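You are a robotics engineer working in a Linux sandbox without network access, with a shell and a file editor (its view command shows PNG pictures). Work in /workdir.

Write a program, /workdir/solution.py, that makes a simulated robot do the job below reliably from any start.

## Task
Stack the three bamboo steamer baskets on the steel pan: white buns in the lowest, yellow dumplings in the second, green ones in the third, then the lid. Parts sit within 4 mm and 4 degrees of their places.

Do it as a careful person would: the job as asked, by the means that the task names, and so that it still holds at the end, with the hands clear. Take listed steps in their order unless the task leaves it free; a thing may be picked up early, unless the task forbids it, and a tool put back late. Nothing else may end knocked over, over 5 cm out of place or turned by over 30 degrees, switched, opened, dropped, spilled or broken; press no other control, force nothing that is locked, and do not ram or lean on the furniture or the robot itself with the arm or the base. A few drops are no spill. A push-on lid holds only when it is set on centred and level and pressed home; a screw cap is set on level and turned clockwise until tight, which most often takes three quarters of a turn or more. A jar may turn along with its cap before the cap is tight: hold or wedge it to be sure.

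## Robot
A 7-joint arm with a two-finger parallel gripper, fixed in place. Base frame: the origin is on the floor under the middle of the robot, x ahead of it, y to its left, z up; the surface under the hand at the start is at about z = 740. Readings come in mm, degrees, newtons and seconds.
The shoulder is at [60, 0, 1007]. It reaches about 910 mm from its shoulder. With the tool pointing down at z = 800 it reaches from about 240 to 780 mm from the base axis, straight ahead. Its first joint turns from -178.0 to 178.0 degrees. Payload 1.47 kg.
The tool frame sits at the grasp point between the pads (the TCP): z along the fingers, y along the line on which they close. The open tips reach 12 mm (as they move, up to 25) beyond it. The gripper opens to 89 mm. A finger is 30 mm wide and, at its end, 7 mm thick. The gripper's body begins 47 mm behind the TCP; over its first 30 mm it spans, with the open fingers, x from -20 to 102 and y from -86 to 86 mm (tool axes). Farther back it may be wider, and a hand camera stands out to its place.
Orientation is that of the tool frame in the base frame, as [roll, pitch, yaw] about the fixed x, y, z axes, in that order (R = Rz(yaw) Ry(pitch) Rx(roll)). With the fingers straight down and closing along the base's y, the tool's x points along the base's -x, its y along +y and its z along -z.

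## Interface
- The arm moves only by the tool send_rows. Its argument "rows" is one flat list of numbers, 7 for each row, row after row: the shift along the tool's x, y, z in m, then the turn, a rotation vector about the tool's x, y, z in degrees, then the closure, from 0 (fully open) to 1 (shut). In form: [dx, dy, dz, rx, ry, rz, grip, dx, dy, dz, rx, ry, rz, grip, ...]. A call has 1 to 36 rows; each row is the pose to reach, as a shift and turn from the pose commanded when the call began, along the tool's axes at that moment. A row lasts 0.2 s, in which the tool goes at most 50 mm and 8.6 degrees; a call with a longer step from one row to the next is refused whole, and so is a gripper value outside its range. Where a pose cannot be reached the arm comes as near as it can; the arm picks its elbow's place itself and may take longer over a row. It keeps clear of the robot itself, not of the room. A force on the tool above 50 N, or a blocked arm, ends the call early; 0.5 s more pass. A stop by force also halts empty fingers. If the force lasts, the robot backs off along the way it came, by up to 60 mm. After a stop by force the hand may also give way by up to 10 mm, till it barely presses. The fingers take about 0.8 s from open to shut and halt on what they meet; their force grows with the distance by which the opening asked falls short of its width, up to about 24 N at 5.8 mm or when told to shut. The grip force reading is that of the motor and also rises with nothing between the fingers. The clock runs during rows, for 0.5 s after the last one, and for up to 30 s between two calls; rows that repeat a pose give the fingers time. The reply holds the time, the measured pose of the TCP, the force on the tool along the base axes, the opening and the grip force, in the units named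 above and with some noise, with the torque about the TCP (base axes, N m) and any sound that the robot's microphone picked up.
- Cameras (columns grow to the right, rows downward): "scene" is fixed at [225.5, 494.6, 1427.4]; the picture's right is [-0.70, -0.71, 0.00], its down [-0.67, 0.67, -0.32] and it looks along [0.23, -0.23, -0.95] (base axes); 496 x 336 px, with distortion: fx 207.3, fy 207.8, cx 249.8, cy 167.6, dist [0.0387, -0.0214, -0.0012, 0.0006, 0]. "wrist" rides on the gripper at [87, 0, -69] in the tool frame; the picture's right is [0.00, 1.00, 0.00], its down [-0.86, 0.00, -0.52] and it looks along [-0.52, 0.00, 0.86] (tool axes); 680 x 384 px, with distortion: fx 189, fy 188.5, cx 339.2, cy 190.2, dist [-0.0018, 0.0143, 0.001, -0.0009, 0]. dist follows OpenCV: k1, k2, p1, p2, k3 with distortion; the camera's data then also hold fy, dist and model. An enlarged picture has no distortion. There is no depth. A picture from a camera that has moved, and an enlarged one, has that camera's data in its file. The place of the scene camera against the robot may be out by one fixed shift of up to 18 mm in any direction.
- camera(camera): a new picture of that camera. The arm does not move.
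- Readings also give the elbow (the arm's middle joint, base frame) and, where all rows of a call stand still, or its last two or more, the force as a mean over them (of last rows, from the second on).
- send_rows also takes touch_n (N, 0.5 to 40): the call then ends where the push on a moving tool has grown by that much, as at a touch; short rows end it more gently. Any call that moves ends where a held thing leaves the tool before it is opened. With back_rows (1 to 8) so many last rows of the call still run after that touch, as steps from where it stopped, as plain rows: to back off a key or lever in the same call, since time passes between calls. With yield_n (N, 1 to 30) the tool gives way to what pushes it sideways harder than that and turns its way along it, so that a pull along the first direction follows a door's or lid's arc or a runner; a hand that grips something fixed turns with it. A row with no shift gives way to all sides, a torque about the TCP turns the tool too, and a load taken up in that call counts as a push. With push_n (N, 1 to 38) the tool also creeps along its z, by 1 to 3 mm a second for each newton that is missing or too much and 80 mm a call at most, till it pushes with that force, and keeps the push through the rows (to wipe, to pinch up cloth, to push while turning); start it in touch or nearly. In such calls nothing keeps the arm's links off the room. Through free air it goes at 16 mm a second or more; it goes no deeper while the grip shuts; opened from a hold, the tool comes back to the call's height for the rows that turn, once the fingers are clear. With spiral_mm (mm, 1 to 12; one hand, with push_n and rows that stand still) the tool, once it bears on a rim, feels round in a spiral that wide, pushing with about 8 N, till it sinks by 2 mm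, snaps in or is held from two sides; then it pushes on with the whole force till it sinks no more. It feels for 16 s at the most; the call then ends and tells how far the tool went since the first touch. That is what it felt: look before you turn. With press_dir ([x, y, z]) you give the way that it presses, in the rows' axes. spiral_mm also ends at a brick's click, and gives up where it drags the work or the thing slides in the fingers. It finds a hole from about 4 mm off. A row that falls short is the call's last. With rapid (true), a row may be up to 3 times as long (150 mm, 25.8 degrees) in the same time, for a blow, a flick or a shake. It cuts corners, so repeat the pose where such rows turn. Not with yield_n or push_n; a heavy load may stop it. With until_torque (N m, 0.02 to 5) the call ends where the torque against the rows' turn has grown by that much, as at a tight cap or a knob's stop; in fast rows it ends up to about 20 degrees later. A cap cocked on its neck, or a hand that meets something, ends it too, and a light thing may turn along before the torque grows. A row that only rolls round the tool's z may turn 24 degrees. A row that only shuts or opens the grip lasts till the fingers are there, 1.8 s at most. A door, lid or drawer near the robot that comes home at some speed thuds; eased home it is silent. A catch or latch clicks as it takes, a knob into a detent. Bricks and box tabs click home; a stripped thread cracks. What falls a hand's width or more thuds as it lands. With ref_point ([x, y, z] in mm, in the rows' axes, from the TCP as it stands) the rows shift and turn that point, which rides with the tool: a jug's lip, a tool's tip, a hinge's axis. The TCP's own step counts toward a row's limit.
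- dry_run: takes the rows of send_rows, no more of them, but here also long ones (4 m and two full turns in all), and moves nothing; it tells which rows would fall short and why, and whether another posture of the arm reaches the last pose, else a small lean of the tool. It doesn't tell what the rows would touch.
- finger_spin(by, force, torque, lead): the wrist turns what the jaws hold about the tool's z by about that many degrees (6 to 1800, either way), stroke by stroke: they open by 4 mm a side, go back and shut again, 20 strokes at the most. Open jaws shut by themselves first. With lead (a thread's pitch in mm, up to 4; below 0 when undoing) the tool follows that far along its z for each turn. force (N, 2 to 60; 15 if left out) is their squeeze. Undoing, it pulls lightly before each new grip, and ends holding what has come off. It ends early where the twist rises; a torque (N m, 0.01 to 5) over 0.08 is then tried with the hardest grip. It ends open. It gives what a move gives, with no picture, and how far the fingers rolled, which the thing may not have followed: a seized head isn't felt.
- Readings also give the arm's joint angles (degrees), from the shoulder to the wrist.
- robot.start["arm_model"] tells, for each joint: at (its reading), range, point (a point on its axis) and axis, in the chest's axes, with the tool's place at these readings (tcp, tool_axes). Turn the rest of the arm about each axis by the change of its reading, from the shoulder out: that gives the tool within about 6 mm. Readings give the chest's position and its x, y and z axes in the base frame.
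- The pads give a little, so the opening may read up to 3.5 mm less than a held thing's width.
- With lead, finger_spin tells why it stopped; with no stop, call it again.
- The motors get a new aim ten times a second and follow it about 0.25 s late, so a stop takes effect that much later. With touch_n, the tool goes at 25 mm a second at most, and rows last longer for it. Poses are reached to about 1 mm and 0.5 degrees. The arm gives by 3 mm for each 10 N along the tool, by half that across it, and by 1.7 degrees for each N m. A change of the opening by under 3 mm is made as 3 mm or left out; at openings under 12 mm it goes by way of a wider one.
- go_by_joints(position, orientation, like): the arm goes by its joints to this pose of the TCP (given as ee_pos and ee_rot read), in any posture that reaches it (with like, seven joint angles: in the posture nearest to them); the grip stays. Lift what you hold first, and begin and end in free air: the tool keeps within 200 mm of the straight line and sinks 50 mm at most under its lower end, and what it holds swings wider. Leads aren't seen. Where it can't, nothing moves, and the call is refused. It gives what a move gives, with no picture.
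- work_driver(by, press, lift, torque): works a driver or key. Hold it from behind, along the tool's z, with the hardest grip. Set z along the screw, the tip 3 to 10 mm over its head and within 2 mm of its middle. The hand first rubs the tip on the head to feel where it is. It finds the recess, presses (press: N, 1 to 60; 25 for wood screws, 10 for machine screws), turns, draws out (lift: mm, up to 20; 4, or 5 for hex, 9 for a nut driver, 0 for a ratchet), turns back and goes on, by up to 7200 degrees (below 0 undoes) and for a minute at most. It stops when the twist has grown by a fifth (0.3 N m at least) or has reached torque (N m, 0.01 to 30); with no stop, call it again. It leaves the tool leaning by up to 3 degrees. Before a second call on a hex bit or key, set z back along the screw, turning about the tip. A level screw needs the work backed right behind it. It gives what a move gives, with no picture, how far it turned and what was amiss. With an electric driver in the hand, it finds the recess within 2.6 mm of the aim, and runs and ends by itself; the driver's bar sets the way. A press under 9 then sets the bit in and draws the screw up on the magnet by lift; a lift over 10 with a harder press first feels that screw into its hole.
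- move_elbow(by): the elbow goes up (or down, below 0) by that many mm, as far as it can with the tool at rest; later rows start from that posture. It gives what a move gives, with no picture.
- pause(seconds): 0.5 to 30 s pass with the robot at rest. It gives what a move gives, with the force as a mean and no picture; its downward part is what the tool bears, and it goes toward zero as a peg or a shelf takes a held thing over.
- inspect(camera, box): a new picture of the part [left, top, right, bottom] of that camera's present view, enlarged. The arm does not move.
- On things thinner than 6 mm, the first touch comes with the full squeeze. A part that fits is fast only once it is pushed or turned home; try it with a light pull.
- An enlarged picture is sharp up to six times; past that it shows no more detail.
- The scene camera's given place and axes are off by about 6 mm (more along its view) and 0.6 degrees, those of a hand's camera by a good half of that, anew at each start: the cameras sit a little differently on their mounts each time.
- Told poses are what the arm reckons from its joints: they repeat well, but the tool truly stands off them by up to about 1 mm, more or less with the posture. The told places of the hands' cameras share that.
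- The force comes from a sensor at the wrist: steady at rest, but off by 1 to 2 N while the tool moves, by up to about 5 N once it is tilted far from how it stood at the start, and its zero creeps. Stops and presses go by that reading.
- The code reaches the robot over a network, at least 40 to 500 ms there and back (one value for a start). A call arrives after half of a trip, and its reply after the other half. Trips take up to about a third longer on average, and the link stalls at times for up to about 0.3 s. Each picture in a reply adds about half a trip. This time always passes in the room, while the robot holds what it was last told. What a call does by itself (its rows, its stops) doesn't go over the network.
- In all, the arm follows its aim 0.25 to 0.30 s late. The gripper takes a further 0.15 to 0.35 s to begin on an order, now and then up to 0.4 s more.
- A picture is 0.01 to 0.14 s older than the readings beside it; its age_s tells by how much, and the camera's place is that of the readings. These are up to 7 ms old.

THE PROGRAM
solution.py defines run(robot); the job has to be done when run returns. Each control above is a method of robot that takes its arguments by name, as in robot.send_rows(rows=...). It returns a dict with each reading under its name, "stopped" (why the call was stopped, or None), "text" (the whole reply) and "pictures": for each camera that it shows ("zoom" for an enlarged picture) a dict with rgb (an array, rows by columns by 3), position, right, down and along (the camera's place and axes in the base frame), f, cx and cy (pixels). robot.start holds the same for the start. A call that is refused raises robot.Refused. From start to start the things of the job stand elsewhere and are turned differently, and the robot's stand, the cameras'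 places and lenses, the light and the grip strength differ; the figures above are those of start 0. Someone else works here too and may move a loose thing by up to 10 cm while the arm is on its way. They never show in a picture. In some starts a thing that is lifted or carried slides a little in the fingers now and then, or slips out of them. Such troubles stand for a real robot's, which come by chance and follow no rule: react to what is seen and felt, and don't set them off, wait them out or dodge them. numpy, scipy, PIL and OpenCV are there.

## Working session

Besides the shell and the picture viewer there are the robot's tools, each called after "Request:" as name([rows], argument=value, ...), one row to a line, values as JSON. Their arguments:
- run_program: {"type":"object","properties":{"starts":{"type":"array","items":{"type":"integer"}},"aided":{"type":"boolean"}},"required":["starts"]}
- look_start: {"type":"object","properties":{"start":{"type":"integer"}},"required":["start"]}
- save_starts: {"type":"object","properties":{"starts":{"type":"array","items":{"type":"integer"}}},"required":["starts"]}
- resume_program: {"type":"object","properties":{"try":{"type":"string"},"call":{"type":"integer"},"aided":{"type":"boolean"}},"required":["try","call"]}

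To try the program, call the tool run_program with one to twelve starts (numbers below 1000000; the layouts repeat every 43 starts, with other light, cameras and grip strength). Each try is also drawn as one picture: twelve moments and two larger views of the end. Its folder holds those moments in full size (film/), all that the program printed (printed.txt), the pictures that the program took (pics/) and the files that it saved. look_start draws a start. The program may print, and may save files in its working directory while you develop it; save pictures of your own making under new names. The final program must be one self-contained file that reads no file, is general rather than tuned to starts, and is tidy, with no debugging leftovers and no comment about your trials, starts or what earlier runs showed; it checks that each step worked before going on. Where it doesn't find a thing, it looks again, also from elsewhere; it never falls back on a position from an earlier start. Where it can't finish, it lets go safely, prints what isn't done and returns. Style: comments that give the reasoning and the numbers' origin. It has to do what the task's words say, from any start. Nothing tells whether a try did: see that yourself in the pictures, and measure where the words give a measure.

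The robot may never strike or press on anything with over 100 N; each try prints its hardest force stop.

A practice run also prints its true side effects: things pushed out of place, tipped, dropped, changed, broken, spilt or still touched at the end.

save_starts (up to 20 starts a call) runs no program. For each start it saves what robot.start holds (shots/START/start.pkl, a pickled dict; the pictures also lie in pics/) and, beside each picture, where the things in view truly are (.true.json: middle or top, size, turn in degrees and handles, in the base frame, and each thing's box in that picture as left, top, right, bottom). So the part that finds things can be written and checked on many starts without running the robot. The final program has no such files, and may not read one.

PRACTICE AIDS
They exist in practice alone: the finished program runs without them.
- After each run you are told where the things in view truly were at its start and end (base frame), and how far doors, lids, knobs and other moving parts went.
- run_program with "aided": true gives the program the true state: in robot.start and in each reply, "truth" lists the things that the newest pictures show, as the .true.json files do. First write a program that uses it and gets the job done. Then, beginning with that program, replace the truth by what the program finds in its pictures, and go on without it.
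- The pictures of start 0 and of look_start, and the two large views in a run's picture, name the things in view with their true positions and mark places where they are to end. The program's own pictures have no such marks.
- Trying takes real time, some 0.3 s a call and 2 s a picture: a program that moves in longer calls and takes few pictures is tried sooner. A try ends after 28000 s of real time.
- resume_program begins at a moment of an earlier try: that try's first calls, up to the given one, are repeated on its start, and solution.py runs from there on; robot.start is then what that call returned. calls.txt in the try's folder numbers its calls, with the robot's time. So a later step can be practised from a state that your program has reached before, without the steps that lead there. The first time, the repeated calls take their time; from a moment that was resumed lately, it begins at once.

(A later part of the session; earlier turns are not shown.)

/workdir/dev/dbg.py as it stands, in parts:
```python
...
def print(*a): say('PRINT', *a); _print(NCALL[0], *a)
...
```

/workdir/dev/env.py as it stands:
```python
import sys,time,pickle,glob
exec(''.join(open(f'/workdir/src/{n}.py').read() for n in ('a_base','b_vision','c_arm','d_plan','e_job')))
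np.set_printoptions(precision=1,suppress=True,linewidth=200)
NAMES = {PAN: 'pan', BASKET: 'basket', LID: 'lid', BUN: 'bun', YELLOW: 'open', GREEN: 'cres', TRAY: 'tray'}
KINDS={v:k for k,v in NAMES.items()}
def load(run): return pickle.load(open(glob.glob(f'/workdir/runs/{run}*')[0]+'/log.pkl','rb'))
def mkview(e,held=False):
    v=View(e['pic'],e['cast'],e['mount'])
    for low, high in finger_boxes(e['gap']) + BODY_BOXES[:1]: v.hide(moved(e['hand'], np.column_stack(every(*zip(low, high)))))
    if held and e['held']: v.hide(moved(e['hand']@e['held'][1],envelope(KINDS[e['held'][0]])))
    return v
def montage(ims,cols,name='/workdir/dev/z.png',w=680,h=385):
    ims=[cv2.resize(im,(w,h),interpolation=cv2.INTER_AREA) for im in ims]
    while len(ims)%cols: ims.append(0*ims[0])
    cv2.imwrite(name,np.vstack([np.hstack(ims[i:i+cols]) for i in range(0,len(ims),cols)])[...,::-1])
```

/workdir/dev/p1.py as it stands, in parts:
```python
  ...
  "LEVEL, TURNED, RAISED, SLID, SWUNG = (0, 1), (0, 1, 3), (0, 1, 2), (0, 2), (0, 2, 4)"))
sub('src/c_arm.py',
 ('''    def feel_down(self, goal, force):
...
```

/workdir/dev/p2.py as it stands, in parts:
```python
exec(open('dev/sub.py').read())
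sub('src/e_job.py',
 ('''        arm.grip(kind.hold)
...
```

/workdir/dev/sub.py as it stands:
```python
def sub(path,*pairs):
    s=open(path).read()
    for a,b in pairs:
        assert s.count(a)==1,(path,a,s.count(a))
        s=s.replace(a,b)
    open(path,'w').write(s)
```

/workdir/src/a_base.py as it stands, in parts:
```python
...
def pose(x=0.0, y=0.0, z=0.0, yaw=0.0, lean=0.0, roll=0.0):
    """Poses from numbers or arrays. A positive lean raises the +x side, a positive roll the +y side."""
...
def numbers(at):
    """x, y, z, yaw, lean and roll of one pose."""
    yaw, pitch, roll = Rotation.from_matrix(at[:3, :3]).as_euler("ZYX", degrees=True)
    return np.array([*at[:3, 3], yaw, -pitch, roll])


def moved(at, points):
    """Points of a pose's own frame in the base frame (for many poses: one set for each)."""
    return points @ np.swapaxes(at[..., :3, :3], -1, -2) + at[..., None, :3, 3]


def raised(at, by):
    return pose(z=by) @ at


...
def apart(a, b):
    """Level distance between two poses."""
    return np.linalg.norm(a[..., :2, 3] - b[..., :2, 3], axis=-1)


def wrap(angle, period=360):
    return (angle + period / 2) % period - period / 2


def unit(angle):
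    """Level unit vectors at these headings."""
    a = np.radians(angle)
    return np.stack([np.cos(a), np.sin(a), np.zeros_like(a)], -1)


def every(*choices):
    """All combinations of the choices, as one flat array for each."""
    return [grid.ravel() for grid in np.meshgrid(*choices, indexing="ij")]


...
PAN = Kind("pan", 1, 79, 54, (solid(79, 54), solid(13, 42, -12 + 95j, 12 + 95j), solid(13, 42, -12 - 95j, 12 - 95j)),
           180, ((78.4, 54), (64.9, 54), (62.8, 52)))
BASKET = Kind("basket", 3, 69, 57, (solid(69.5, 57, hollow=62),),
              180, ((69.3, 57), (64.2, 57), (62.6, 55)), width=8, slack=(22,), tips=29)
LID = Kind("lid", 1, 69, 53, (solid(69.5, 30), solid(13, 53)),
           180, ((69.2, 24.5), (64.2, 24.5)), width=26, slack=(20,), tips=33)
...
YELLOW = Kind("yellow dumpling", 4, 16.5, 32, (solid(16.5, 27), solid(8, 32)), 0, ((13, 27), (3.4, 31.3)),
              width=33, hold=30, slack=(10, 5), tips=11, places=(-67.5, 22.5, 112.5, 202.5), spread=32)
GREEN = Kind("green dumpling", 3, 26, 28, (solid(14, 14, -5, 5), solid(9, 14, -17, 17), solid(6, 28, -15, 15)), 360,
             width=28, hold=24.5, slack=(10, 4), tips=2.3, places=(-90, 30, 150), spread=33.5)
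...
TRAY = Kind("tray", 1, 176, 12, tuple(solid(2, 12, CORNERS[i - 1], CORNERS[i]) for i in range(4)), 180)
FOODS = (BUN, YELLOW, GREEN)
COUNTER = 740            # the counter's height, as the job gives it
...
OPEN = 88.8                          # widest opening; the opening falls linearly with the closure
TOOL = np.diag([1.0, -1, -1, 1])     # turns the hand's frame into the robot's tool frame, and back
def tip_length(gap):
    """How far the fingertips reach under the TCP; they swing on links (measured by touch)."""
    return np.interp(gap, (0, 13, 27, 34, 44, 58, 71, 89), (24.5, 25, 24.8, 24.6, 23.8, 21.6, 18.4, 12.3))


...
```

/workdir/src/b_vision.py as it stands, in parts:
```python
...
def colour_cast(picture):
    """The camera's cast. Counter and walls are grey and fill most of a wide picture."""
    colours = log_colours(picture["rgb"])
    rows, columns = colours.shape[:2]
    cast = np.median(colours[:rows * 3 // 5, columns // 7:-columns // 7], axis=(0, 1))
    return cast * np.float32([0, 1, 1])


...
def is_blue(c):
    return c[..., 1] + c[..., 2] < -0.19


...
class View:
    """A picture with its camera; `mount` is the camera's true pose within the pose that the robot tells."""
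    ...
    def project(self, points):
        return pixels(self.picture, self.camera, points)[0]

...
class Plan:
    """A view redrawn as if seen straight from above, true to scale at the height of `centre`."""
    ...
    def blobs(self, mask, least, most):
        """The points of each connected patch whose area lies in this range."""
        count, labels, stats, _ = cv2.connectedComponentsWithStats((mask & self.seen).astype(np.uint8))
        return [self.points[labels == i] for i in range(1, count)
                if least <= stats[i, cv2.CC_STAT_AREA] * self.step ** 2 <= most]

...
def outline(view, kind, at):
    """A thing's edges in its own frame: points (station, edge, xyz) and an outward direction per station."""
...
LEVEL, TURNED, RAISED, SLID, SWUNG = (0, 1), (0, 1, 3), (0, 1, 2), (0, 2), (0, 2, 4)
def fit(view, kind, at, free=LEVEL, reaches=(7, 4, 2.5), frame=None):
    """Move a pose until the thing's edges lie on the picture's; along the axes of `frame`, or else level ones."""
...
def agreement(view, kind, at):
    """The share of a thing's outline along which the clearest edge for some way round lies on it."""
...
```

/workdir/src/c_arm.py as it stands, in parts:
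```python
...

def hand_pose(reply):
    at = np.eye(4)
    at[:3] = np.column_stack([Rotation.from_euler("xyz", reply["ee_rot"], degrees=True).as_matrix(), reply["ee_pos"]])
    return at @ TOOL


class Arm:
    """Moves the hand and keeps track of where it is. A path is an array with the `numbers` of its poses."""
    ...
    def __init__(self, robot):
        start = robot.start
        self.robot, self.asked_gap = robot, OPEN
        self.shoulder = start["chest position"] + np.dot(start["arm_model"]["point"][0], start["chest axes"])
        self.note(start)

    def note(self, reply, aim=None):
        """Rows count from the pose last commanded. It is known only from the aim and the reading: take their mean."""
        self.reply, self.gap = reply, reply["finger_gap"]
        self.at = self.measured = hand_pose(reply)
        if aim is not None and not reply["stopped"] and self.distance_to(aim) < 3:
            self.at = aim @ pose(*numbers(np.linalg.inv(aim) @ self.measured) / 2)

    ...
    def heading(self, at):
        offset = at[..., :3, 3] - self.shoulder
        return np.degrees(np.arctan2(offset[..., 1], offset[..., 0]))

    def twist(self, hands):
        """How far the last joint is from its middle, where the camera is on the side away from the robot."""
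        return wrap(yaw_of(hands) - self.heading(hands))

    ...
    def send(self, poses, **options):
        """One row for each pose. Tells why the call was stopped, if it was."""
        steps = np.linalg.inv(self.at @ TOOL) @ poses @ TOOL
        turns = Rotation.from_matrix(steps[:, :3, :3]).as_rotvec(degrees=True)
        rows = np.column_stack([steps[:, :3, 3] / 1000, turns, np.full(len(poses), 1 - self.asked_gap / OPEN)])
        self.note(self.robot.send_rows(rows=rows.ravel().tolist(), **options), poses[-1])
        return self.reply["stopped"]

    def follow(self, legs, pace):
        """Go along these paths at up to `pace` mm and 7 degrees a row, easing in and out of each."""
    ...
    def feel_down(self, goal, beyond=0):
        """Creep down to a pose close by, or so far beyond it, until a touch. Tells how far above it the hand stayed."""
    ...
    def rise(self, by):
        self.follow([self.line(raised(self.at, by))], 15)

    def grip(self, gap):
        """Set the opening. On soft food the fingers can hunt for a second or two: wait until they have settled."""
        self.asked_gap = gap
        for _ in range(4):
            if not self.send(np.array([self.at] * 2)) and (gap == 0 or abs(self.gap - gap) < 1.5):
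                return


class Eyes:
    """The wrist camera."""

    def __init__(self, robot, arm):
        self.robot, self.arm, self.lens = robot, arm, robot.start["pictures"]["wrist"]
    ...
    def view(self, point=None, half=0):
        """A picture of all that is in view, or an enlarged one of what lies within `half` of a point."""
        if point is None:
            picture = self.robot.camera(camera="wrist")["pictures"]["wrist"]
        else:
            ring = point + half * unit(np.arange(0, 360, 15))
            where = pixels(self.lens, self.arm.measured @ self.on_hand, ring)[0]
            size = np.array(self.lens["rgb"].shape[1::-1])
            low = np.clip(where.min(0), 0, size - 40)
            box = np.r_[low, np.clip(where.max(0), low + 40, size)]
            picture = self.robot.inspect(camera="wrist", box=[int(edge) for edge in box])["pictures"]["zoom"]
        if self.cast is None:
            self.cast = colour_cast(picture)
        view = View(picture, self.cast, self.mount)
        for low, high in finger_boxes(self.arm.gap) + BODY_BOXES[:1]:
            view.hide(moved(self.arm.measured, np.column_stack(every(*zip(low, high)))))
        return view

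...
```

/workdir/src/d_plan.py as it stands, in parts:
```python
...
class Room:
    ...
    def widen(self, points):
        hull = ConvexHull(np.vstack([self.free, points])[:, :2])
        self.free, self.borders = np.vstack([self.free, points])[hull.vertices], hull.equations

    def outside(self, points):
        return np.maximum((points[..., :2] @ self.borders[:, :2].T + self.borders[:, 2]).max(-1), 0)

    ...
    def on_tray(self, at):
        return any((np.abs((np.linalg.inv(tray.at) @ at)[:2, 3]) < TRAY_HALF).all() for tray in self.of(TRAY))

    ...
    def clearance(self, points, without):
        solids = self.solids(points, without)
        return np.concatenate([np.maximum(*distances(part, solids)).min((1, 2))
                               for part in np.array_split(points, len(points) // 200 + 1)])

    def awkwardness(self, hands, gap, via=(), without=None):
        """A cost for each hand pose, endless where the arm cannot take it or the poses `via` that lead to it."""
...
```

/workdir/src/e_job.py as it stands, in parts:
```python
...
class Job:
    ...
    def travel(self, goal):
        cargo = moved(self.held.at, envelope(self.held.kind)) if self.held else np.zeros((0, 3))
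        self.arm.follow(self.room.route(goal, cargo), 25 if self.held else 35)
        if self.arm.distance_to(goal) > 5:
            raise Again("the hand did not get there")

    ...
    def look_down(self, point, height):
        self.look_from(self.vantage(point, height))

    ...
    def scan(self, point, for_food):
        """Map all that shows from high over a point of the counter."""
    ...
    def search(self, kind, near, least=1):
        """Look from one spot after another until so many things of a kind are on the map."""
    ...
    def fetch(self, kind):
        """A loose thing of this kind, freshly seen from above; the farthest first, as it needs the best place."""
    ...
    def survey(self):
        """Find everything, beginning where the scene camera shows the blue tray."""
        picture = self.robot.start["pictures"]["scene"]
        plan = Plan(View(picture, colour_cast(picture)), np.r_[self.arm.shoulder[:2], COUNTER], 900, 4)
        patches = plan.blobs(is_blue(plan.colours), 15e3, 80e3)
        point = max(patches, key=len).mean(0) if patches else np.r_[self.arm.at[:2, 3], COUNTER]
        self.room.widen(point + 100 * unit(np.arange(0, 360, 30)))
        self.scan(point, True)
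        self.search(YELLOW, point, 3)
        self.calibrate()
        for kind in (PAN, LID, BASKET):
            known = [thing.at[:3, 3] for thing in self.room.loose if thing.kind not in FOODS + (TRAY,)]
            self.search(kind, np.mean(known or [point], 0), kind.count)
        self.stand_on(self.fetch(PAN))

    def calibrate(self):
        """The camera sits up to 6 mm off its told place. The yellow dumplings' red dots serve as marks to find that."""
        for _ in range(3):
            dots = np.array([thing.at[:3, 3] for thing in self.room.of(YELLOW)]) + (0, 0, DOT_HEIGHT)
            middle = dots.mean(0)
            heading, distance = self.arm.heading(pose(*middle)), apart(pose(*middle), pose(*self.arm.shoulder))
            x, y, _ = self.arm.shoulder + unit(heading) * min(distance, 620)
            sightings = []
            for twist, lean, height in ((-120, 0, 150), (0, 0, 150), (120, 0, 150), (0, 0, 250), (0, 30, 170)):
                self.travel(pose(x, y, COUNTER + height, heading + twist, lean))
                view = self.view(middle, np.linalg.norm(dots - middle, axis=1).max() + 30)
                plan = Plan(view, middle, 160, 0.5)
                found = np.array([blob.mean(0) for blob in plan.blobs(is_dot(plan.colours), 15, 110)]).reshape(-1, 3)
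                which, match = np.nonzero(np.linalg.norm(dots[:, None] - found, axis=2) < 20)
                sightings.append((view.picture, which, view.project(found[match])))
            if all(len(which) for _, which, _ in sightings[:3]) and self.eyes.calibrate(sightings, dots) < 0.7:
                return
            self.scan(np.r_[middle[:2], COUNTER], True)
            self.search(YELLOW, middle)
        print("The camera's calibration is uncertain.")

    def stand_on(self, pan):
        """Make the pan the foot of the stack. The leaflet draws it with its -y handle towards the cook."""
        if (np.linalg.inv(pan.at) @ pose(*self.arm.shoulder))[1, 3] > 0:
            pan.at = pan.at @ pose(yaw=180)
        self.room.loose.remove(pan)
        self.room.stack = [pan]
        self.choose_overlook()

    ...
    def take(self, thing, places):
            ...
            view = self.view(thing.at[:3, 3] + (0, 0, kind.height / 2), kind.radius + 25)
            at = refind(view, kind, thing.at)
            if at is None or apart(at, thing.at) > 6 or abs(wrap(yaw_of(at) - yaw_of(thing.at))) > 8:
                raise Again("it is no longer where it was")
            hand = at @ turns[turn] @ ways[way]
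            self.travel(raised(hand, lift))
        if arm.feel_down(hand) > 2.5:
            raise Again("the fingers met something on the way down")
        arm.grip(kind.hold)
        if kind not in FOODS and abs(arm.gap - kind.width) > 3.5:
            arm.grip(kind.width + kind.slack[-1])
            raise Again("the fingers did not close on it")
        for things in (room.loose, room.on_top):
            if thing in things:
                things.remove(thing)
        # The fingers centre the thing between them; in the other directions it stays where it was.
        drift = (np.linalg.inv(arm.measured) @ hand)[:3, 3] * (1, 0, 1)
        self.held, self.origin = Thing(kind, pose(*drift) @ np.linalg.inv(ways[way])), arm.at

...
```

View /workdir/dev/z.png

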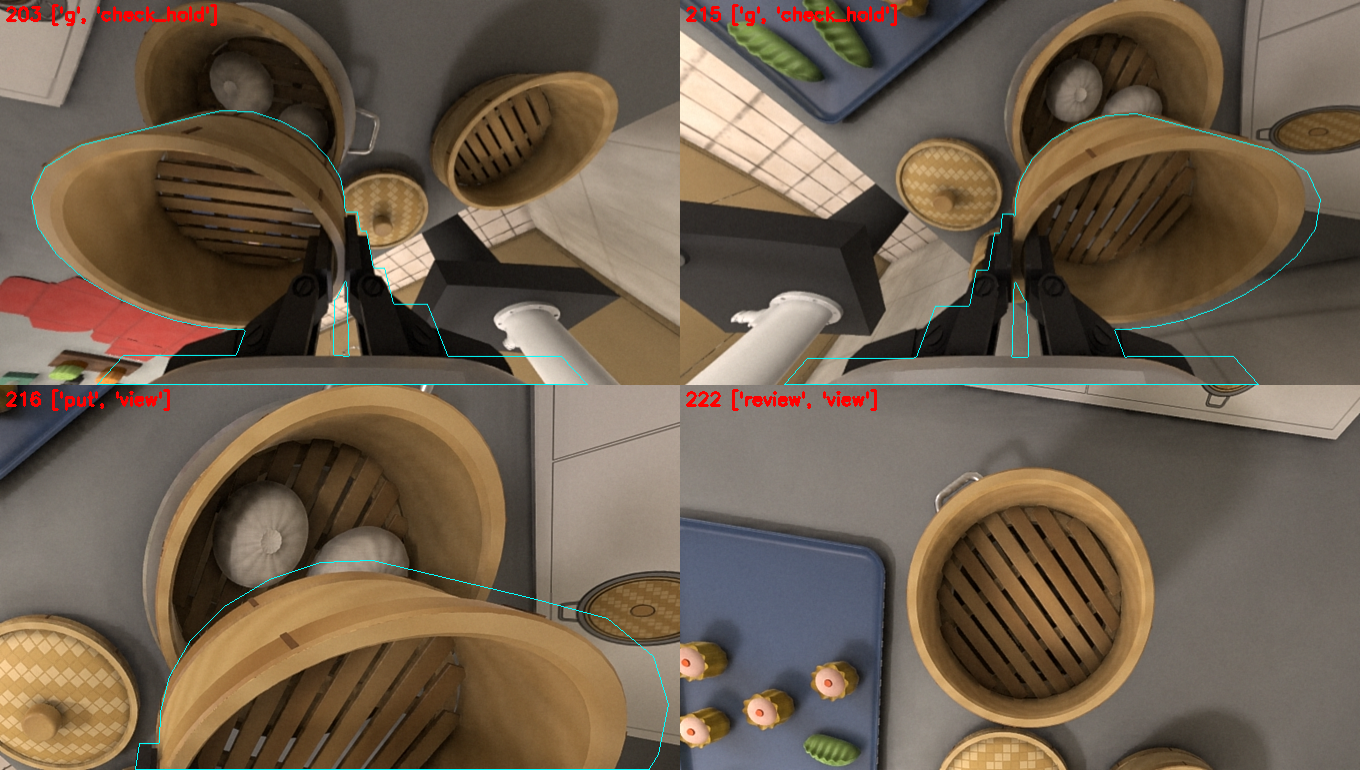

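```bash
cd /workdir && cat > dev/t12.py <<'E'
exec(open('dev/env.py').read())
L=load('022_start1/../022_start1'); ims=[]
for e in L:
    if e['call'] not in (203,215,227): continue
    kind=BASKET; v=mkview(e); hand=e['hand']; at=hand@e['held'][1]
    t=min([t for t in e['truth'] if 'basket' in t['name']],key=lambda t:np.linalg.norm(at[:3,3]+(0,0,28)-t['centre']))
    print(e['call'],'nominal',numbers(e['held'][1]),'truth in hand',numbers(np.linalg.inv(hand)@pose(*(np.array(t['centre'])-(0,0,28.5)),t['yaw'])),t['tilt'],'agree %.2f'%agreement(v,kind,at))
    for name,free in (('slid',SLID),('swung',SWUNG),('xyz',(0,1,2)),('xyzl',(0,1,2,4,5))):
        for reaches in ((7,4,2.5),(3,2)):
            f=fit(v,kind,at,free,reaches,frame=hand); print('   ',name,reaches,numbers(np.linalg.inv(hand)@f),'agree %.2f'%agreement(v,kind,f))
    im=e['pic']['rgb'].copy(); own,_=outline(v,kind,at)
    im=cv2.resize(im,None,fx=2,fy=2,interpolation=cv2.INTER_CUBIC)
    for p in v.project(moved(at,own.reshape(-1,3))): cv2.circle(im,tuple((2*p+.5).astype(int)),1,(255,0,0),-1)
    ims.append(im)
montage(ims[:2],1,w=1360,h=768)
E
python3 dev/t12.py; sed -n 205,216p runs/022_start1/calls.txt | cut -c1-200
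```

```text
203 nominal [ -0.   65.3 -53.7 -10.   -0.    0. ] truth in hand [  1.5  64.1 -56.3  -9.    0.2   0. ] 0 agree 0.67
    slid (7, 4, 2.5) [  0.7  65.3 -53.7 -10.   -0.    0. ] agree 0.86
    slid (3, 2) [  0.7  65.3 -53.7 -10.   -0.    0. ] agree 0.84
    swung (7, 4, 2.5) [  0.6  65.3 -54.  -10.    0.5   0.1] agree 0.89
    swung (3, 2) [  0.6  65.3 -54.  -10.    0.5   0.1] agree 0.89
    xyz (7, 4, 2.5) [ -0.2  67.1 -55.  -10.   -0.    0. ] agree 0.91
    xyz (3, 2) [ -0.1  66.9 -54.9 -10.   -0.    0. ] agree 0.91
    xyzl (7, 4, 2.5) [ -3.1  72.7 -57.6 -10.   -1.   -0.6] agree 0.81
    xyzl (3, 2) [  0.2  66.  -54.4 -10.    0.3  -0. ] agree 0.90
215 nominal [   0.1  -65.3  -54.  -110.    -0.     0. ] truth in hand [  -1.8  -66.   -59.6 -105.     0.     0.2] 0 agree 0.35
    slid (7, 4, 2.5) [   4.8  -65.3  -53.  -110.    -0.     0. ] agree 0.72
    slid (3, 2) [   1.9  -65.3  -53.6 -110.    -0.     0. ] agree 0.53
    swung (7, 4, 2.5) [   4.9  -65.3  -53.  -110.     0.1   -0.2] agree 0.71
    swung (3, 2) [   2.   -65.3  -53.4 -110.    -0.1    0.4] agree 0.54
    xyz (7, 4, 2.5) [   4.   -62.5  -52.1 -110.    -0.     0. ] agree 0.70
    xyz (3, 2) [   0.5  -68.3  -54.8 -110.    -0.     0. ] agree 0.60
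    xyzl (7, 4, 2.5) [   7.5  -57.7  -48.6 -110.    -1.4    1.6] agree 0.83
    xyzl (3, 2) [  -1.2  -70.9  -57.1 -110.     0.8   -1.7] agree 0.45
227 nominal [  -0.2  -65.3  -53.4 -120.    -0.     0. ] truth in hand [  -0.4  -65.   -56.5 -117.4    0.1   -0. ] 0 agree 0.19
    slid (7, 4, 2.5) [   2.   -65.3  -55.3 -120.    -0.     0. ] agree 0.92
    slid (3, 2) [  -2.3  -65.3  -53.7 -120.    -0.     0. ] agree 0.32
    swung (7, 4, 2.5) [   2.   -65.3  -54.8 -120.     0.3   -0.6] agree 0.96
    swung (3, 2) [  -2.3  -65.3  -53.8 -120.    -0.     0. ] agree 0.30
    xyz (7, 4, 2.5) [   2.9  -63.5  -53.9 -120.    -0.     0. ] agree 0.99
    xyz (3, 2) [  -2.4  -65.6  -54.  -120.    -0.     0. ] agree 0.31
    xyzl (7, 4, 2.5) [   2.5  -64.2  -54.2 -120.     0.1   -0.3] agree 0.97
    xyzl (3, 2) [  -4.7  -77.5  -59.5 -120.     1.4   -4.9] agree 0.50
205 491.3 s send_rows
206 494.8 s send_rows
207 496.5 s send_rows
208 498.6 s send_rows
209 501.7 s send_rows
210 502.1 s inspect
211 505.5 s send_rows
212 510.9 s send_rows
213 512.8 s send_rows
214 515.7 s send_rows
215 516.1 s camera
216 516.7 s inspect
```

View /workdir/dev/z.png

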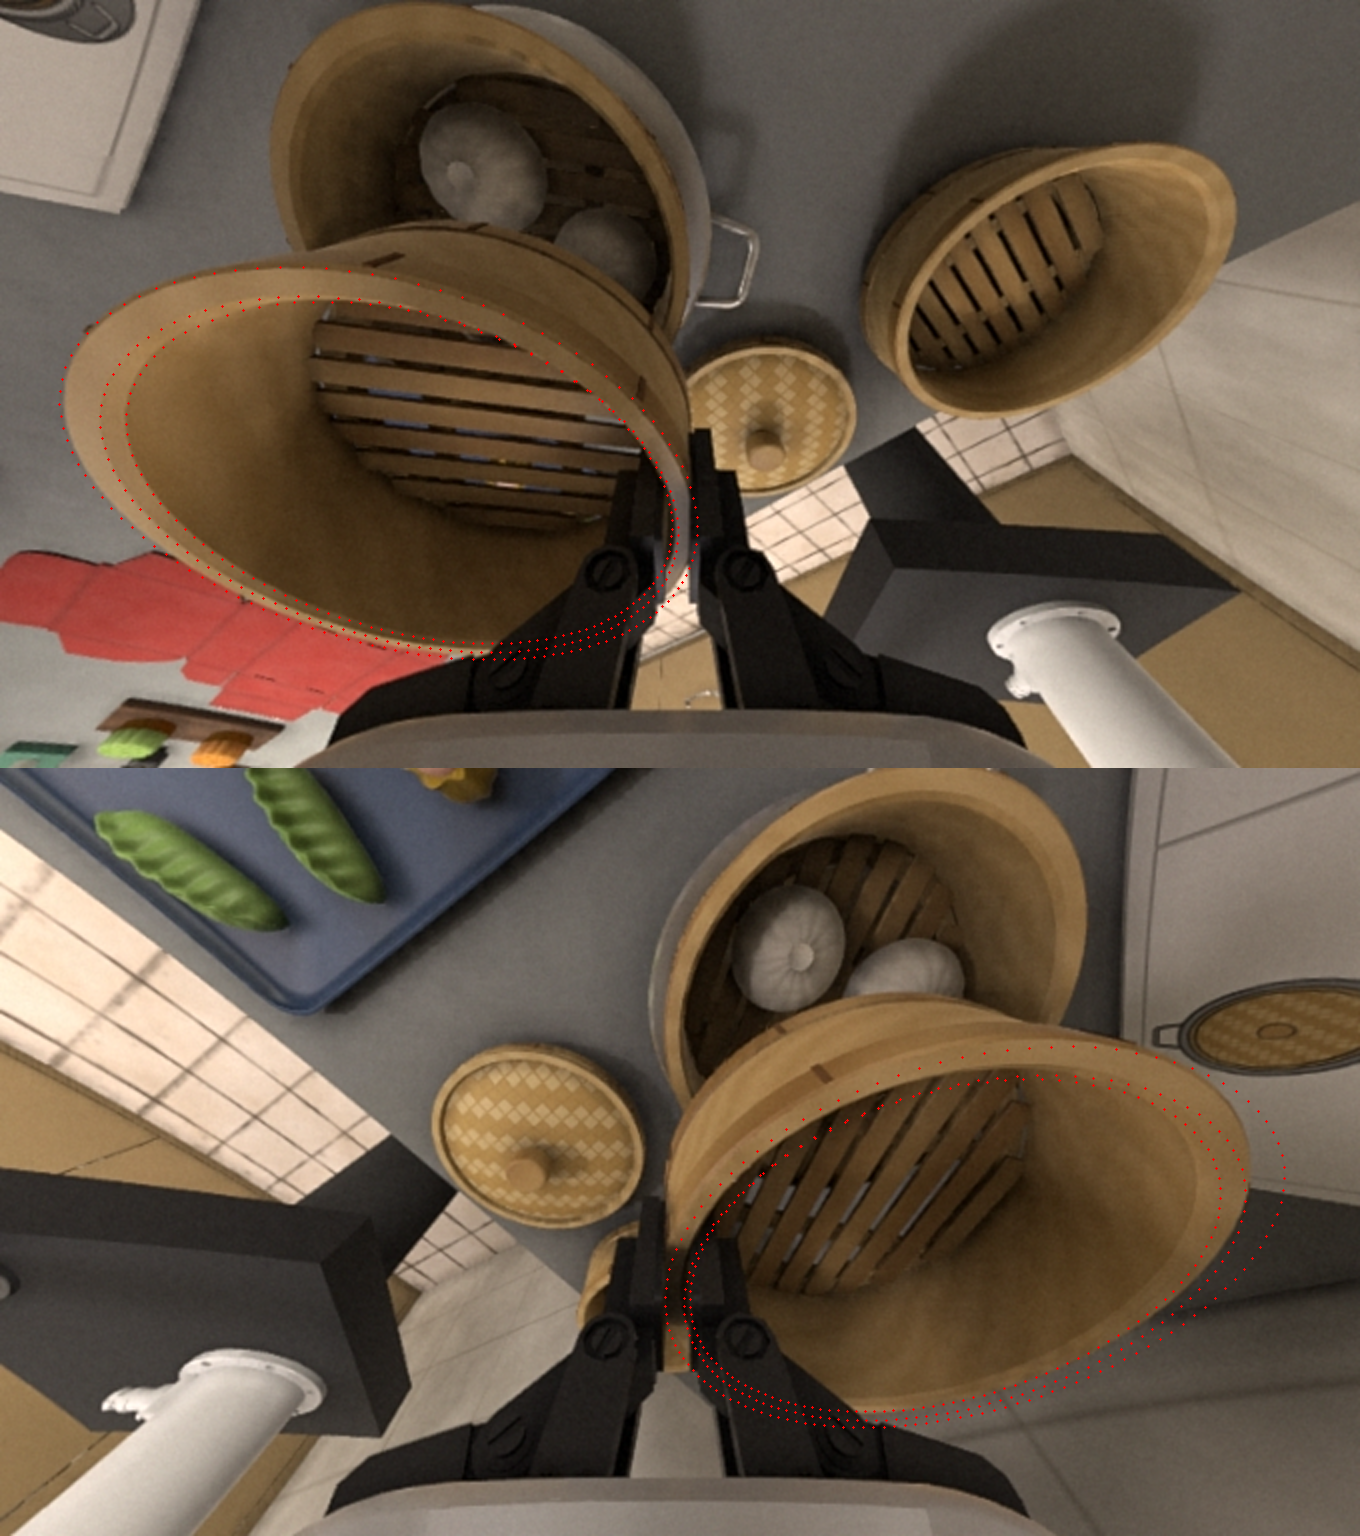

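```bash
cd /workdir && sed -n '/^160 /,/^200 /p' runs/022_start8/trace.txt | cut -c1-170 | head -40; echo; awk '$1>=160 && $1<=190' runs/022_start8/trace.txt | cut -c1-170; echo; awk '$1>=245 && $1<=265' runs/022_start8/trace.txt | grep -v miss | cut -c1-170; echo; awk '$1>=135 && $1<=165' runs/022_start10/trace.txt | grep -v miss| cut -c1-170
```

```text
160   offset [-0.2  0.1  0. ] raised [-0.2 -0.   0.5]
162   down short 0.2  [-0.1, 0.1, -0.2] [409.1 413.4 883.9 -74.4  -5.1   0. ] tw -124 st 469 xy 0.3
166 review open top err [-0.9 -1.1  0.5] yaw -0.5 tilt 0.0/0 
     miss open 2.1 rad -1.1 tan 1.6 dz 0.0 turn 0.0 pan 0.0 err [-0.1 -2.   0. ] yaw 0.0 tilt 0.0/0 
     miss open 2.2 rad -1.5 tan -1.6 dz 0.0 turn 0.0 pan 0.0 err [-0.9 -1.6  0. ] yaw 0.0 tilt 0.0/0 
     miss open 3.6 rad -3.4 tan 1.1 dz 0.0 turn 0.0 pan 0.0 err [-0.4 -2.   0. ] yaw 0.0 tilt 0.0/0
168   down short -0.1  [-0.1, 0.1, -0.1] [409.5 410.6 882.7 -75.   -5.1   0. ] tw -125 st 466 xy 0.8
169 took open [409.5 410.6 882.9 -75.   -5.1   0. ] tw -125 st 467 gap 30.4 F 1.0
171 hold 30.4 1.3 err [ 0.5 -2.1 -0.2] yaw 0.0 tilt 0.1/0
172   offset [-0.1  0.3  0. ] raised [-0.   0.1  0.6]
174 STOP stopped in row 30: the held thing left the tool; the commanded pose is now the measured one [0.0, 0.3, 0.0] 30.4
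174   down short 1.7 touch [0.0, 0.3, 0.0] [408.9 414.3 885.4 -74.6  -5.1   0. ] tw -124 st 470 xy 0.4
178 review open top err [-0.9 -0.9  0.5] yaw -0.5 tilt 0.0/0 
     miss open 2.5 rad -1.1 tan 2.1 dz 0.0 turn 0.0 pan 0.0 err [-0.9 -1.2  0. ] yaw 0.0 tilt 0.0/0 
     miss open 2.5 rad -1.3 tan -2.1 dz 0.0 turn 0.0 pan 0.0 err [-0.7 -1.8  0. ] yaw 0.0 tilt 0.0/0 
     miss open 1.2 rad 0.9 tan 0.9 dz 0.0 turn 0.0 pan 0.0 err [-0.4 -1.5  0. ] yaw 0.0 tilt 0.0/0
180 fetch open [189.4 468.3 744.    0. ] err [-0.6 -0.7  0. ] yaw 0.0 tilt 0.0/0
184   down short 0.2  [0.0, 0.1, -0.2] [189.1 466.6 781.   75.1  -4.7   0. ] tw 1 st 430 xy 0.4
185 STOP stopped in row 2: the held thing left the tool; the commanded pose is now the measured one [0.2, 0.1, 0.1] 36.5
186 STOP stopped in row 2: the held thing left the tool; the commanded pose is now the measured one [0.3, 0.1, -0.1] 29.9
187 took open [189.4 466.6 781.5  75.1  -5.2   0. ] tw 1 st 432 gap 30.4 F 0.4
189 hold 30.4 0.6 err [ 0.2 -2.2 -0.7] yaw 0.0 tilt 4.9/5
190   offset [ 0.1 -0.   0. ] raised [0.1 0.1 0.6]
192   down short 0.8  [-0.1, 0.0, -0.1] [428.2 347.8 885.9 105.6   0.2   0. ] tw 62 st 448 xy 0.3
196 review open top err [-0.9 -1.1  0.5] yaw -0.5 tilt 0.0/0 
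     miss open 2.2 rad -2.2 tan -0.4 dz 0.0 turn 0.0 pan 0.0 err [-0.2 -2.1  0. ] yaw 0.0 tilt 0.0/0 
     miss open 2.5 rad -1.1 tan 2.2 dz 0.0 turn 0.0 pan 0.0 err [-1.  -1.5  0. ] yaw 0.0 tilt 0.0/0 
     miss open 2.5 rad -1.4 tan -2.1 dz 0.0 turn 0.0 pan 0.0 err [-0.7 -2.   0. ] yaw 0.0 tilt 0.0/0 
     miss open 1.2 rad 0.9 tan 0.9 dz 0.0 turn 0.0 pan 0.0 err [-0.4 -1.8  0. ] yaw 0.0 tilt 0.0/0
198 review basket top err [-0.8 -1.1  0.5] yaw -0.5 tilt 0.0/0
200 fetch basket [421.9 137.9 740.  -45.1] err [-0.1 -1.1  0.5] yaw -0.1 tilt 0.0/0

160   offset [-0.2  0.1  0. ] raised [-0.2 -0.   0.5]
162   down short 0.2  [-0.1, 0.1, -0.2] [409.1 413.4 883.9 -74.4  -5.1   0. ] tw -124 st 469 xy 0.3
166 review open top err [-0.9 -1.1  0.5] yaw -0.5 tilt 0.0/0 
168   down short -0.1  [-0.1, 0.1, -0.1] [409.5 410.6 882.7 -75.   -5.1   0. ] tw -125 st 466 xy 0.8
169 took open [409.5 410.6 882.9 -75.   -5.1   0. ] tw -125 st 467 gap 30.4 F 1.0
171 hold 30.4 1.3 err [ 0.5 -2.1 -0.2] yaw 0.0 tilt 0.1/0
172   offset [-0.1  0.3  0. ] raised [-0.   0.1  0.6]
174 STOP stopped in row 30: the held thing left the tool; the commanded pose is now the measured one [0.0, 0.3, 0.0] 30.4
174   down short 1.7 touch [0.0, 0.3, 0.0] [408.9 414.3 885.4 -74.6  -5.1   0. ] tw -124 st 470 xy 0.4
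178 review open top err [-0.9 -0.9  0.5] yaw -0.5 tilt 0.0/0 
180 fetch open [189.4 468.3 744.    0. ] err [-0.6 -0.7  0. ] yaw 0.0 tilt 0.0/0
184   down short 0.2  [0.0, 0.1, -0.2] [189.1 466.6 781.   75.1  -4.7   0. ] tw 1 st 430 xy 0.4
185 STOP stopped in row 2: the held thing left the tool; the commanded pose is now the measured one [0.2, 0.1, 0.1] 36.5
186 STOP stopped in row 2: the held thing left the tool; the commanded pose is now the measured one [0.3, 0.1, -0.1] 29.9
187 took open [189.4 466.6 781.5  75.1  -5.2   0. ] tw 1 st 432 gap 30.4 F 0.4
189 hold 30.4 0.6 err [ 0.2 -2.2 -0.7] yaw 0.0 tilt 4.9/5
190   offset [ 0.1 -0.   0. ] raised [0.1 0.1 0.6]

245 review cres top err [-0.5 -1.1  0.5] yaw -0.3 tilt 0.0/0
247 fetch cres [202.4 402.  744.  -52.6] err [-0.6 -1.   0. ] yaw 0.4 tilt 0.0/0
251   down short 0.1  [0.5, -0.2, -0.3] [202.4 401.7 771.2 126.2   0.1   0.1] tw 56 st 351 xy 0.4
252 took cres [202.5 401.7 771.3 126.2   0.1   0.1] tw 56 st 351 gap 25.2 F 1.3
255 hold 25.2 1.7 err [-0.1  1.6 -0.1] yaw -1.2 tilt 10.1/10
256   offset [-0.3  0.3  0. ] raised [0.  0.  0.6]
258 STOP stopped in row 22: the held thing left the tool; the commanded pose is now the measured one [0.7, 0.5, 0.8] 24.9
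260   down short 6.0 touch [0.3, 0.0, 0.2] [444.8 393.2 931.1 -67.1  -0.   10. ] tw -113 st 463 xy 0.3
261 NEW crescent dumpling [441.0, 394.0, 937.0] yaw 113.0 tilt 16
262 NEW crescent dumpling [410.0, 374.0, 904.0] yaw 113.0 tilt 119
264 review cres top err [-0.8 -1.2  0.5] yaw -0.3 tilt 0.0/0 

135 review open top err [1.4 0.9 0.5] yaw 0.1 tilt 0.0/0 
137 fetch open [301.7 602.  744.    0. ] err [0.7 1.  0. ] yaw 0.0 tilt 0.0/0
141   down short 0.2  [-0.2, 0.3, -0.5] [301.9 603.6 781.   90.1  -5.   -0.1] tw 22 st 595 xy 0.6
142 STOP stopped in row 2: the held thing left the tool; the commanded pose is now the measured one [-0.2, 0.2, -0.5] 39.2
143 took open [301.8 603.5 781.5  90.1  -5.   -0.1] tw 22 st 595 gap 30.8 F 0.4
145 hold 30.4 1.0 err [ 0.9 -0.3 -0.1] yaw 0.0 tilt 0.2/0
146   offset [ 0.1 -0.3  0. ] raised [-0.1  0.   0.9]
148   down short -0.6  [-0.5, 0.4, -0.8] [463.2 461.1 883.7 120.4  -5.3  -0.2] tw 72 st 557 xy 0.3
152 review open top err [1.5 0.7 0.5] yaw 0.1 tilt 0.0/0 
154 fetch open [229.6 602.6 744.    0. ] err [1.6 0.6 0. ] yaw 0.0 tilt 0.0/0
158   down short 0.3  [-0.2, 0.4, -0.4] [228.5 597.7 782.1  75.   10.    0. ] tw 1 st 503 xy 0.2
159 STOP stopped in row 2: the held thing left the tool; the commanded pose is now the measured one [-0.3, 0.4, -0.4] 30.4
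160 took open [228.4 597.4 781.4  75.   10.1   0. ] tw 1 st 503 gap 30.8 F 1.1
162 hold 30.8 1.2 err [ 0.5  0.4 -0.2] yaw 0.0 tilt 0.1/0
163   offset [-0.3 -0.1  0. ] raised [-0.4  0.4  0.8]
165   down short 0.3  [-0.2, 0.3, -0.7] [447.6 516.  884.5  90.5  10.1   0. ] tw 37 st 547 xy 0.3
```

```bash
cd /workdir && cat runs/023_start5/trace.txt runs/023_start8/trace.txt | python3 -c "
import sys,re
rows=[l.strip() for l in sys.stdin if l.strip()]
for l in rows:
    p=l.split(); hold=float(p[2]); v=re.findall(r's !?([\d.]+)/([\d.]+)',l)
    if '!' in l or any(abs(float(g)-hold)>1.5 or float(f)>4 for g,f in v): print(l)
print()
for l in rows[:12]: print(l)
"
```

```text
ramp rows 31.0 from 42.9: 2.4s 32.8/0.1 3.2s 32.8/0.1 4.0s 32.8/0.0 4.8s 32.8/0.1
direct pause 30.4 from 42.9: 1.2s 27.3/16.0 2.2s 30.7/0.0 3.3s 30.7/0.1 4.4s 30.7/0.9
two rows 29.6 from 33.9: 2.0s !29.6/0.0 2.8s 29.6/0.4 3.6s 29.6/0.2 4.4s 29.6/0.4
direct pause 29.4 from 42.9: 1.9s !29.3/0.1 2.9s 29.6/0.9 4.0s 29.6/0.5 5.1s 29.6/0.4
two pause 30.7 from 35.1: 1.2s 28.1/14.9 2.3s 31.6/0.2 3.3s 31.3/0.6 4.4s 31.3/0.4
direct pause 29.3 from 43.5: 1.2s 29.9/1.0 2.3s 29.3/8.3 3.3s 29.6/1.7 4.4s 29.6/1.0
two pause 30.1 from 34.5: 1.2s 27.5/15.0 2.3s 29.9/0.0 3.3s 30.4/0.6 4.4s 30.4/1.0
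ramp pause 29.7 from 43.5: 2.2s 31.3/0.1 3.3s 31.3/0.1 4.3s 31.3/0.0 5.4s 31.3/0.0
direct pause 30.8 from 43.2: 2.2s !31.3/0.0 3.4s 31.3/0.7 4.6s 31.3/0.3 5.8s 31.3/0.6
ramp pause 29.8 from 42.3: 2.6s 31.6/0.2 3.7s 31.6/0.1 4.9s 31.6/0.0 6.1s 31.6/0.0
direct rows 29.2 from 42.3: 1.4s 28.1/12.6 2.3s !29.3/0.0 3.3s 29.6/0.1 4.2s 29.6/0.8
ramp pause 30.0 from 43.5: 2.8s 31.6/0.0 4.0s 31.6/0.0 5.2s 31.6/0.0 6.3s 31.6/0.1
two rows 30.3 from 34.8: 2.3s !40.3/0.0 3.8s !30.4/0.0 4.7s 30.7/0.9 5.6s 30.7/1.0
ramp rows 29.3 from 42.9: 3.2s 24.4/12.3 3.9s !29.6/0.1 4.9s 29.9/0.9 5.8s 29.9/0.8
ramp rows 30.8 from 42.9: 2.7s 32.5/0.1 3.6s 32.5/0.0 4.5s 32.5/0.1 5.5s 32.5/0.1

direct pause 29.4 from 43.2: 1.2s 29.9/1.8 2.3s 29.9/1.6 3.3s 29.9/1.7 4.4s 29.9/1.8
two pause 29.7 from 33.9: 1.2s 30.4/1.0 2.3s 29.9/0.6 3.3s 30.4/1.3 4.4s 30.4/1.6
ramp pause 29.6 from 42.9: 2.2s 29.9/1.6 3.3s 29.9/1.6 4.4s 29.9/1.3 5.5s 29.9/1.8
direct rows 30.7 from 42.9: 1.2s 31.3/0.7 2.8s 31.3/0.4 3.6s 31.3/0.3 4.4s 31.3/0.5
two rows 30.1 from 33.9: 1.2s 30.7/0.9 2.0s 30.7/0.6 2.8s 30.7/0.8 3.6s 30.7/0.7
ramp rows 29.6 from 42.3: 3.1s 29.9/1.3 3.9s 29.9/0.9 4.7s 29.9/0.8 5.5s 29.9/0.7
direct pause 30.2 from 42.9: 1.2s 30.4/0.8 2.3s 30.4/1.1 3.4s 30.4/0.5 4.4s 30.4/0.2
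two pause 31.2 from 35.1: 1.0s 31.6/0.1 2.1s 31.6/0.7 3.2s 31.6/0.5 4.2s 31.6/0.3
ramp pause 30.6 from 42.3: 2.2s 30.7/1.0 3.3s 30.7/0.6 4.3s 30.7/0.8 5.4s 30.7/0.3
direct rows 30.1 from 42.9: 1.2s 30.4/1.1 2.0s 30.4/1.0 2.8s 30.4/0.7 3.6s 30.4/1.0
two rows 30.9 from 35.1: 1.0s 31.6/0.5 1.8s 31.6/0.9 2.6s 31.6/0.5 3.4s 31.6/0.4
ramp rows 29.5 from 43.2: 2.4s 29.6/1.2 3.3s 29.6/1.6 4.1s 29.6/2.0 4.9s 29.6/1.4
```

```bash
cd /workdir && cp -r src dev/src_v22 && cat > dev/p3.py <<'E'
exec(open('dev/sub.py').read())
sub('src/c_arm.py',
('''def hand_pose(reply):
    at = np.eye(4)
    at[:3] = np.column_stack([Rotation.from_euler("xyz", reply["ee_rot"], degrees=True).as_matrix(), reply["ee_pos"]])
    return at @ TOOL


''',''),
('''        self.robot, self.asked_gap = robot, OPEN
''','''        self.robot, self.asked_gap = robot, OPEN
        self.sag = 0.0    # how much lower the hand stands than the robot tells
'''),
('''        self.at = self.measured = hand_pose(reply)
''','''        told = pose(*reply["ee_pos"], reply["ee_rot"][2], -reply["ee_rot"][1], reply["ee_rot"][0])
        self.at = self.measured = raised(told @ TOOL, -self.sag)
'''),
('''        """Set the opening. On soft food the fingers can hunt for a second or two: wait until they have settled."""
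        self.asked_gap = gap
        for _ in range(4):
            if not self.send(np.array([self.at] * 2)) and (gap == 0 or abs(self.gap - gap) < 1.5):
                return
''','''        self.asked_gap = gap
        self.send(np.array([self.at] * 2))

    def settle(self):
        """On soft food the fingers can hunt, even after seeming at rest. Wait for a quiet second and a half."""
        for _ in range(5):
            stopped = self.send(np.array([self.at] * 5))
            if not stopped and abs(self.gap - self.asked_gap) < 1.5 and self.reply["grasp_force"] < 4.5:
                return
'''),
('''        if self.cast is None:
''','''        picture = {**picture, "position": np.subtract(picture["position"], (0, 0, self.arm.sag))}
        if self.cast is None:
'''))
sub('src/e_job.py',
('''        self.search(YELLOW, point, 3)
        self.calibrate()
        for kind in (PAN, LID, BASKET):
            known = [thing.at[:3, 3] for thing in self.room.loose if thing.kind not in FOODS + (TRAY,)]
            self.search(kind, np.mean(known or [point], 0), kind.count)
        self.stand_on(self.fetch(PAN))
''','''        self.search(YELLOW, point, 3)
        for kind in (PAN, LID, BASKET):
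            self.search(kind, self.middle_of(PAN, LID, BASKET), kind.count)
        self.feel_counter()
        self.calibrate()
        self.scan(self.middle_of(PAN, LID, BASKET), False)
        self.stand_on(self.fetch(PAN))

    def middle_of(self, *kinds):
        things = [thing for thing in self.room.loose if thing.kind in kinds] or self.room.loose
        return np.r_[np.mean([thing.at[:2, 3] for thing in things], 0), COUNTER]

    def feel_counter(self):
        """The told height can be 3 mm off, which is more than the fingertips have to spare. One light touch tells."""
        room, arm, middle = self.room, self.arm, self.middle_of(PAN, TRAY)
        x, y = every(*(np.arange(-250, 251, 20) + middle[:2, None]))
        hands = pose(x, y, COUNTER + tip_length(GREEN.hold), arm.heading(pose(x, y)))
        tips = hands[:, None, :3, 3] * (1, 1, 0)
        cost = (room.awkwardness(hands, GREEN.hold) + np.maximum(40 - room.clearance(tips, None), 0) / 3
                + room.outside(tips[:, 0]) + [100 * room.on_tray(hand) for hand in hands]
                + apart(hands, pose(*middle)) / 100)
        arm.asked_gap = GREEN.hold
        for _ in range(4):
            hand = hands[cost.argmin()]
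            self.travel(raised(hand, 62))
            short = arm.feel_down(hand, 6)
            touched = arm.reply["stopped"]
            arm.rise(62)
            if touched and abs(short) < 5:
                arm.sag += short
                arm.note(arm.reply)
                return
            cost += 100 * (apart(hands, hand) < 80)
        print("The counter's height is uncertain.")
'''),
('''        arm.grip(kind.hold)
        if kind not in FOODS and abs(arm.gap - kind.width) > 3.5:
''','''        arm.grip(kind.hold)
        if kind in FOODS:
            arm.settle()
        elif abs(arm.gap - kind.width) > 3.5:
'''))
E
python3 dev/p3.py && cat > dev/e10.py <<'E'

def run(robot):
    job=Job(robot); arm=job.arm; out=[]
    np.set_printoptions(precision=1, suppress=True, linewidth=200)
    picture = robot.start["pictures"]["scene"]
    plan = Plan(View(picture, colour_cast(picture)), np.r_[arm.shoulder[:2], COUNTER], 900, 4)
    point = max(plan.blobs(is_blue(plan.colours), 15e3, 80e3), key=len).mean(0)
    job.room.widen(point + 100 * unit(np.arange(0, 360, 30))); job.scan(point,True)
    for kind in (PAN, LID, BASKET): job.search(kind, job.middle_of(PAN, LID, BASKET), kind.count)
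    job.feel_counter(); print('sag %.2f'%arm.sag, numbers(arm.at))
    job.look_down(point,320); T=robot.camera(camera='wrist')['truth']
    def near(P): return min([t for t in robot.camera(camera='wrist')['truth'] if 'cres' in t['name']],key=lambda t:np.linalg.norm(np.array(t['centre'])-P))
    for t,hold in zip([t for t in T if 'cres' in t['name']],HOLDS):
        print(t['name'],t['centre'],hold)
        for k in range(CYCLES):
            P=np.array(t['centre'],float); yaw=t['yaw']
            if t['tilt']>10: out.append('toppled'); break
            hand=min([pose(P[0],P[1],744+GREEN.tips+tip_length(hold),yaw+f) for f in (0,180)],key=lambda h:abs(arm.twist(h))); arm.asked_gap=36
            if k==0: job.travel(raised(hand,45))
            arm.follow([arm.line(raised(hand,12)),],15); arm.follow([arm.line(hand)],6)
            line=[hold]
            def note(): r=arm.reply; line.append('%s%.1f/%.1f'%('!'*bool(r['stopped']),r['finger_gap'],r['grasp_force']))
            arm.grip(hold); note()
            for i in range(4):
                st=arm.send(np.array([arm.at]*5)); note()
                if not st and abs(arm.gap-hold)<1.5 and arm.reply['grasp_force']<4.5: break
            at=arm.at
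            try: arm.follow([arm.line(raised(at,6))],6)
            except Again: line.append('STOP')
            note(); u=near(P); line.append('| up %s tilt %s turn %.0f'%(np.array(u['centre'])-P,u['tilt'],wrap(u['yaw']-yaw)))
            try: arm.follow([arm.line(at)],6)
            except Again: line.append('STOP')
            arm.grip(36); t=near(P); out.append(' '.join(map(str,line)))
        arm.rise(50)
    open('trace.txt','w').write('\n'.join(out)+'\n')
HOLDS=(24.5,25.3,26.0); CYCLES=20
E
cat src/a_base.py src/b_vision.py src/c_arm.py src/d_plan.py src/e_job.py dev/e10.py > solution.py
```

```text
(no output)
```

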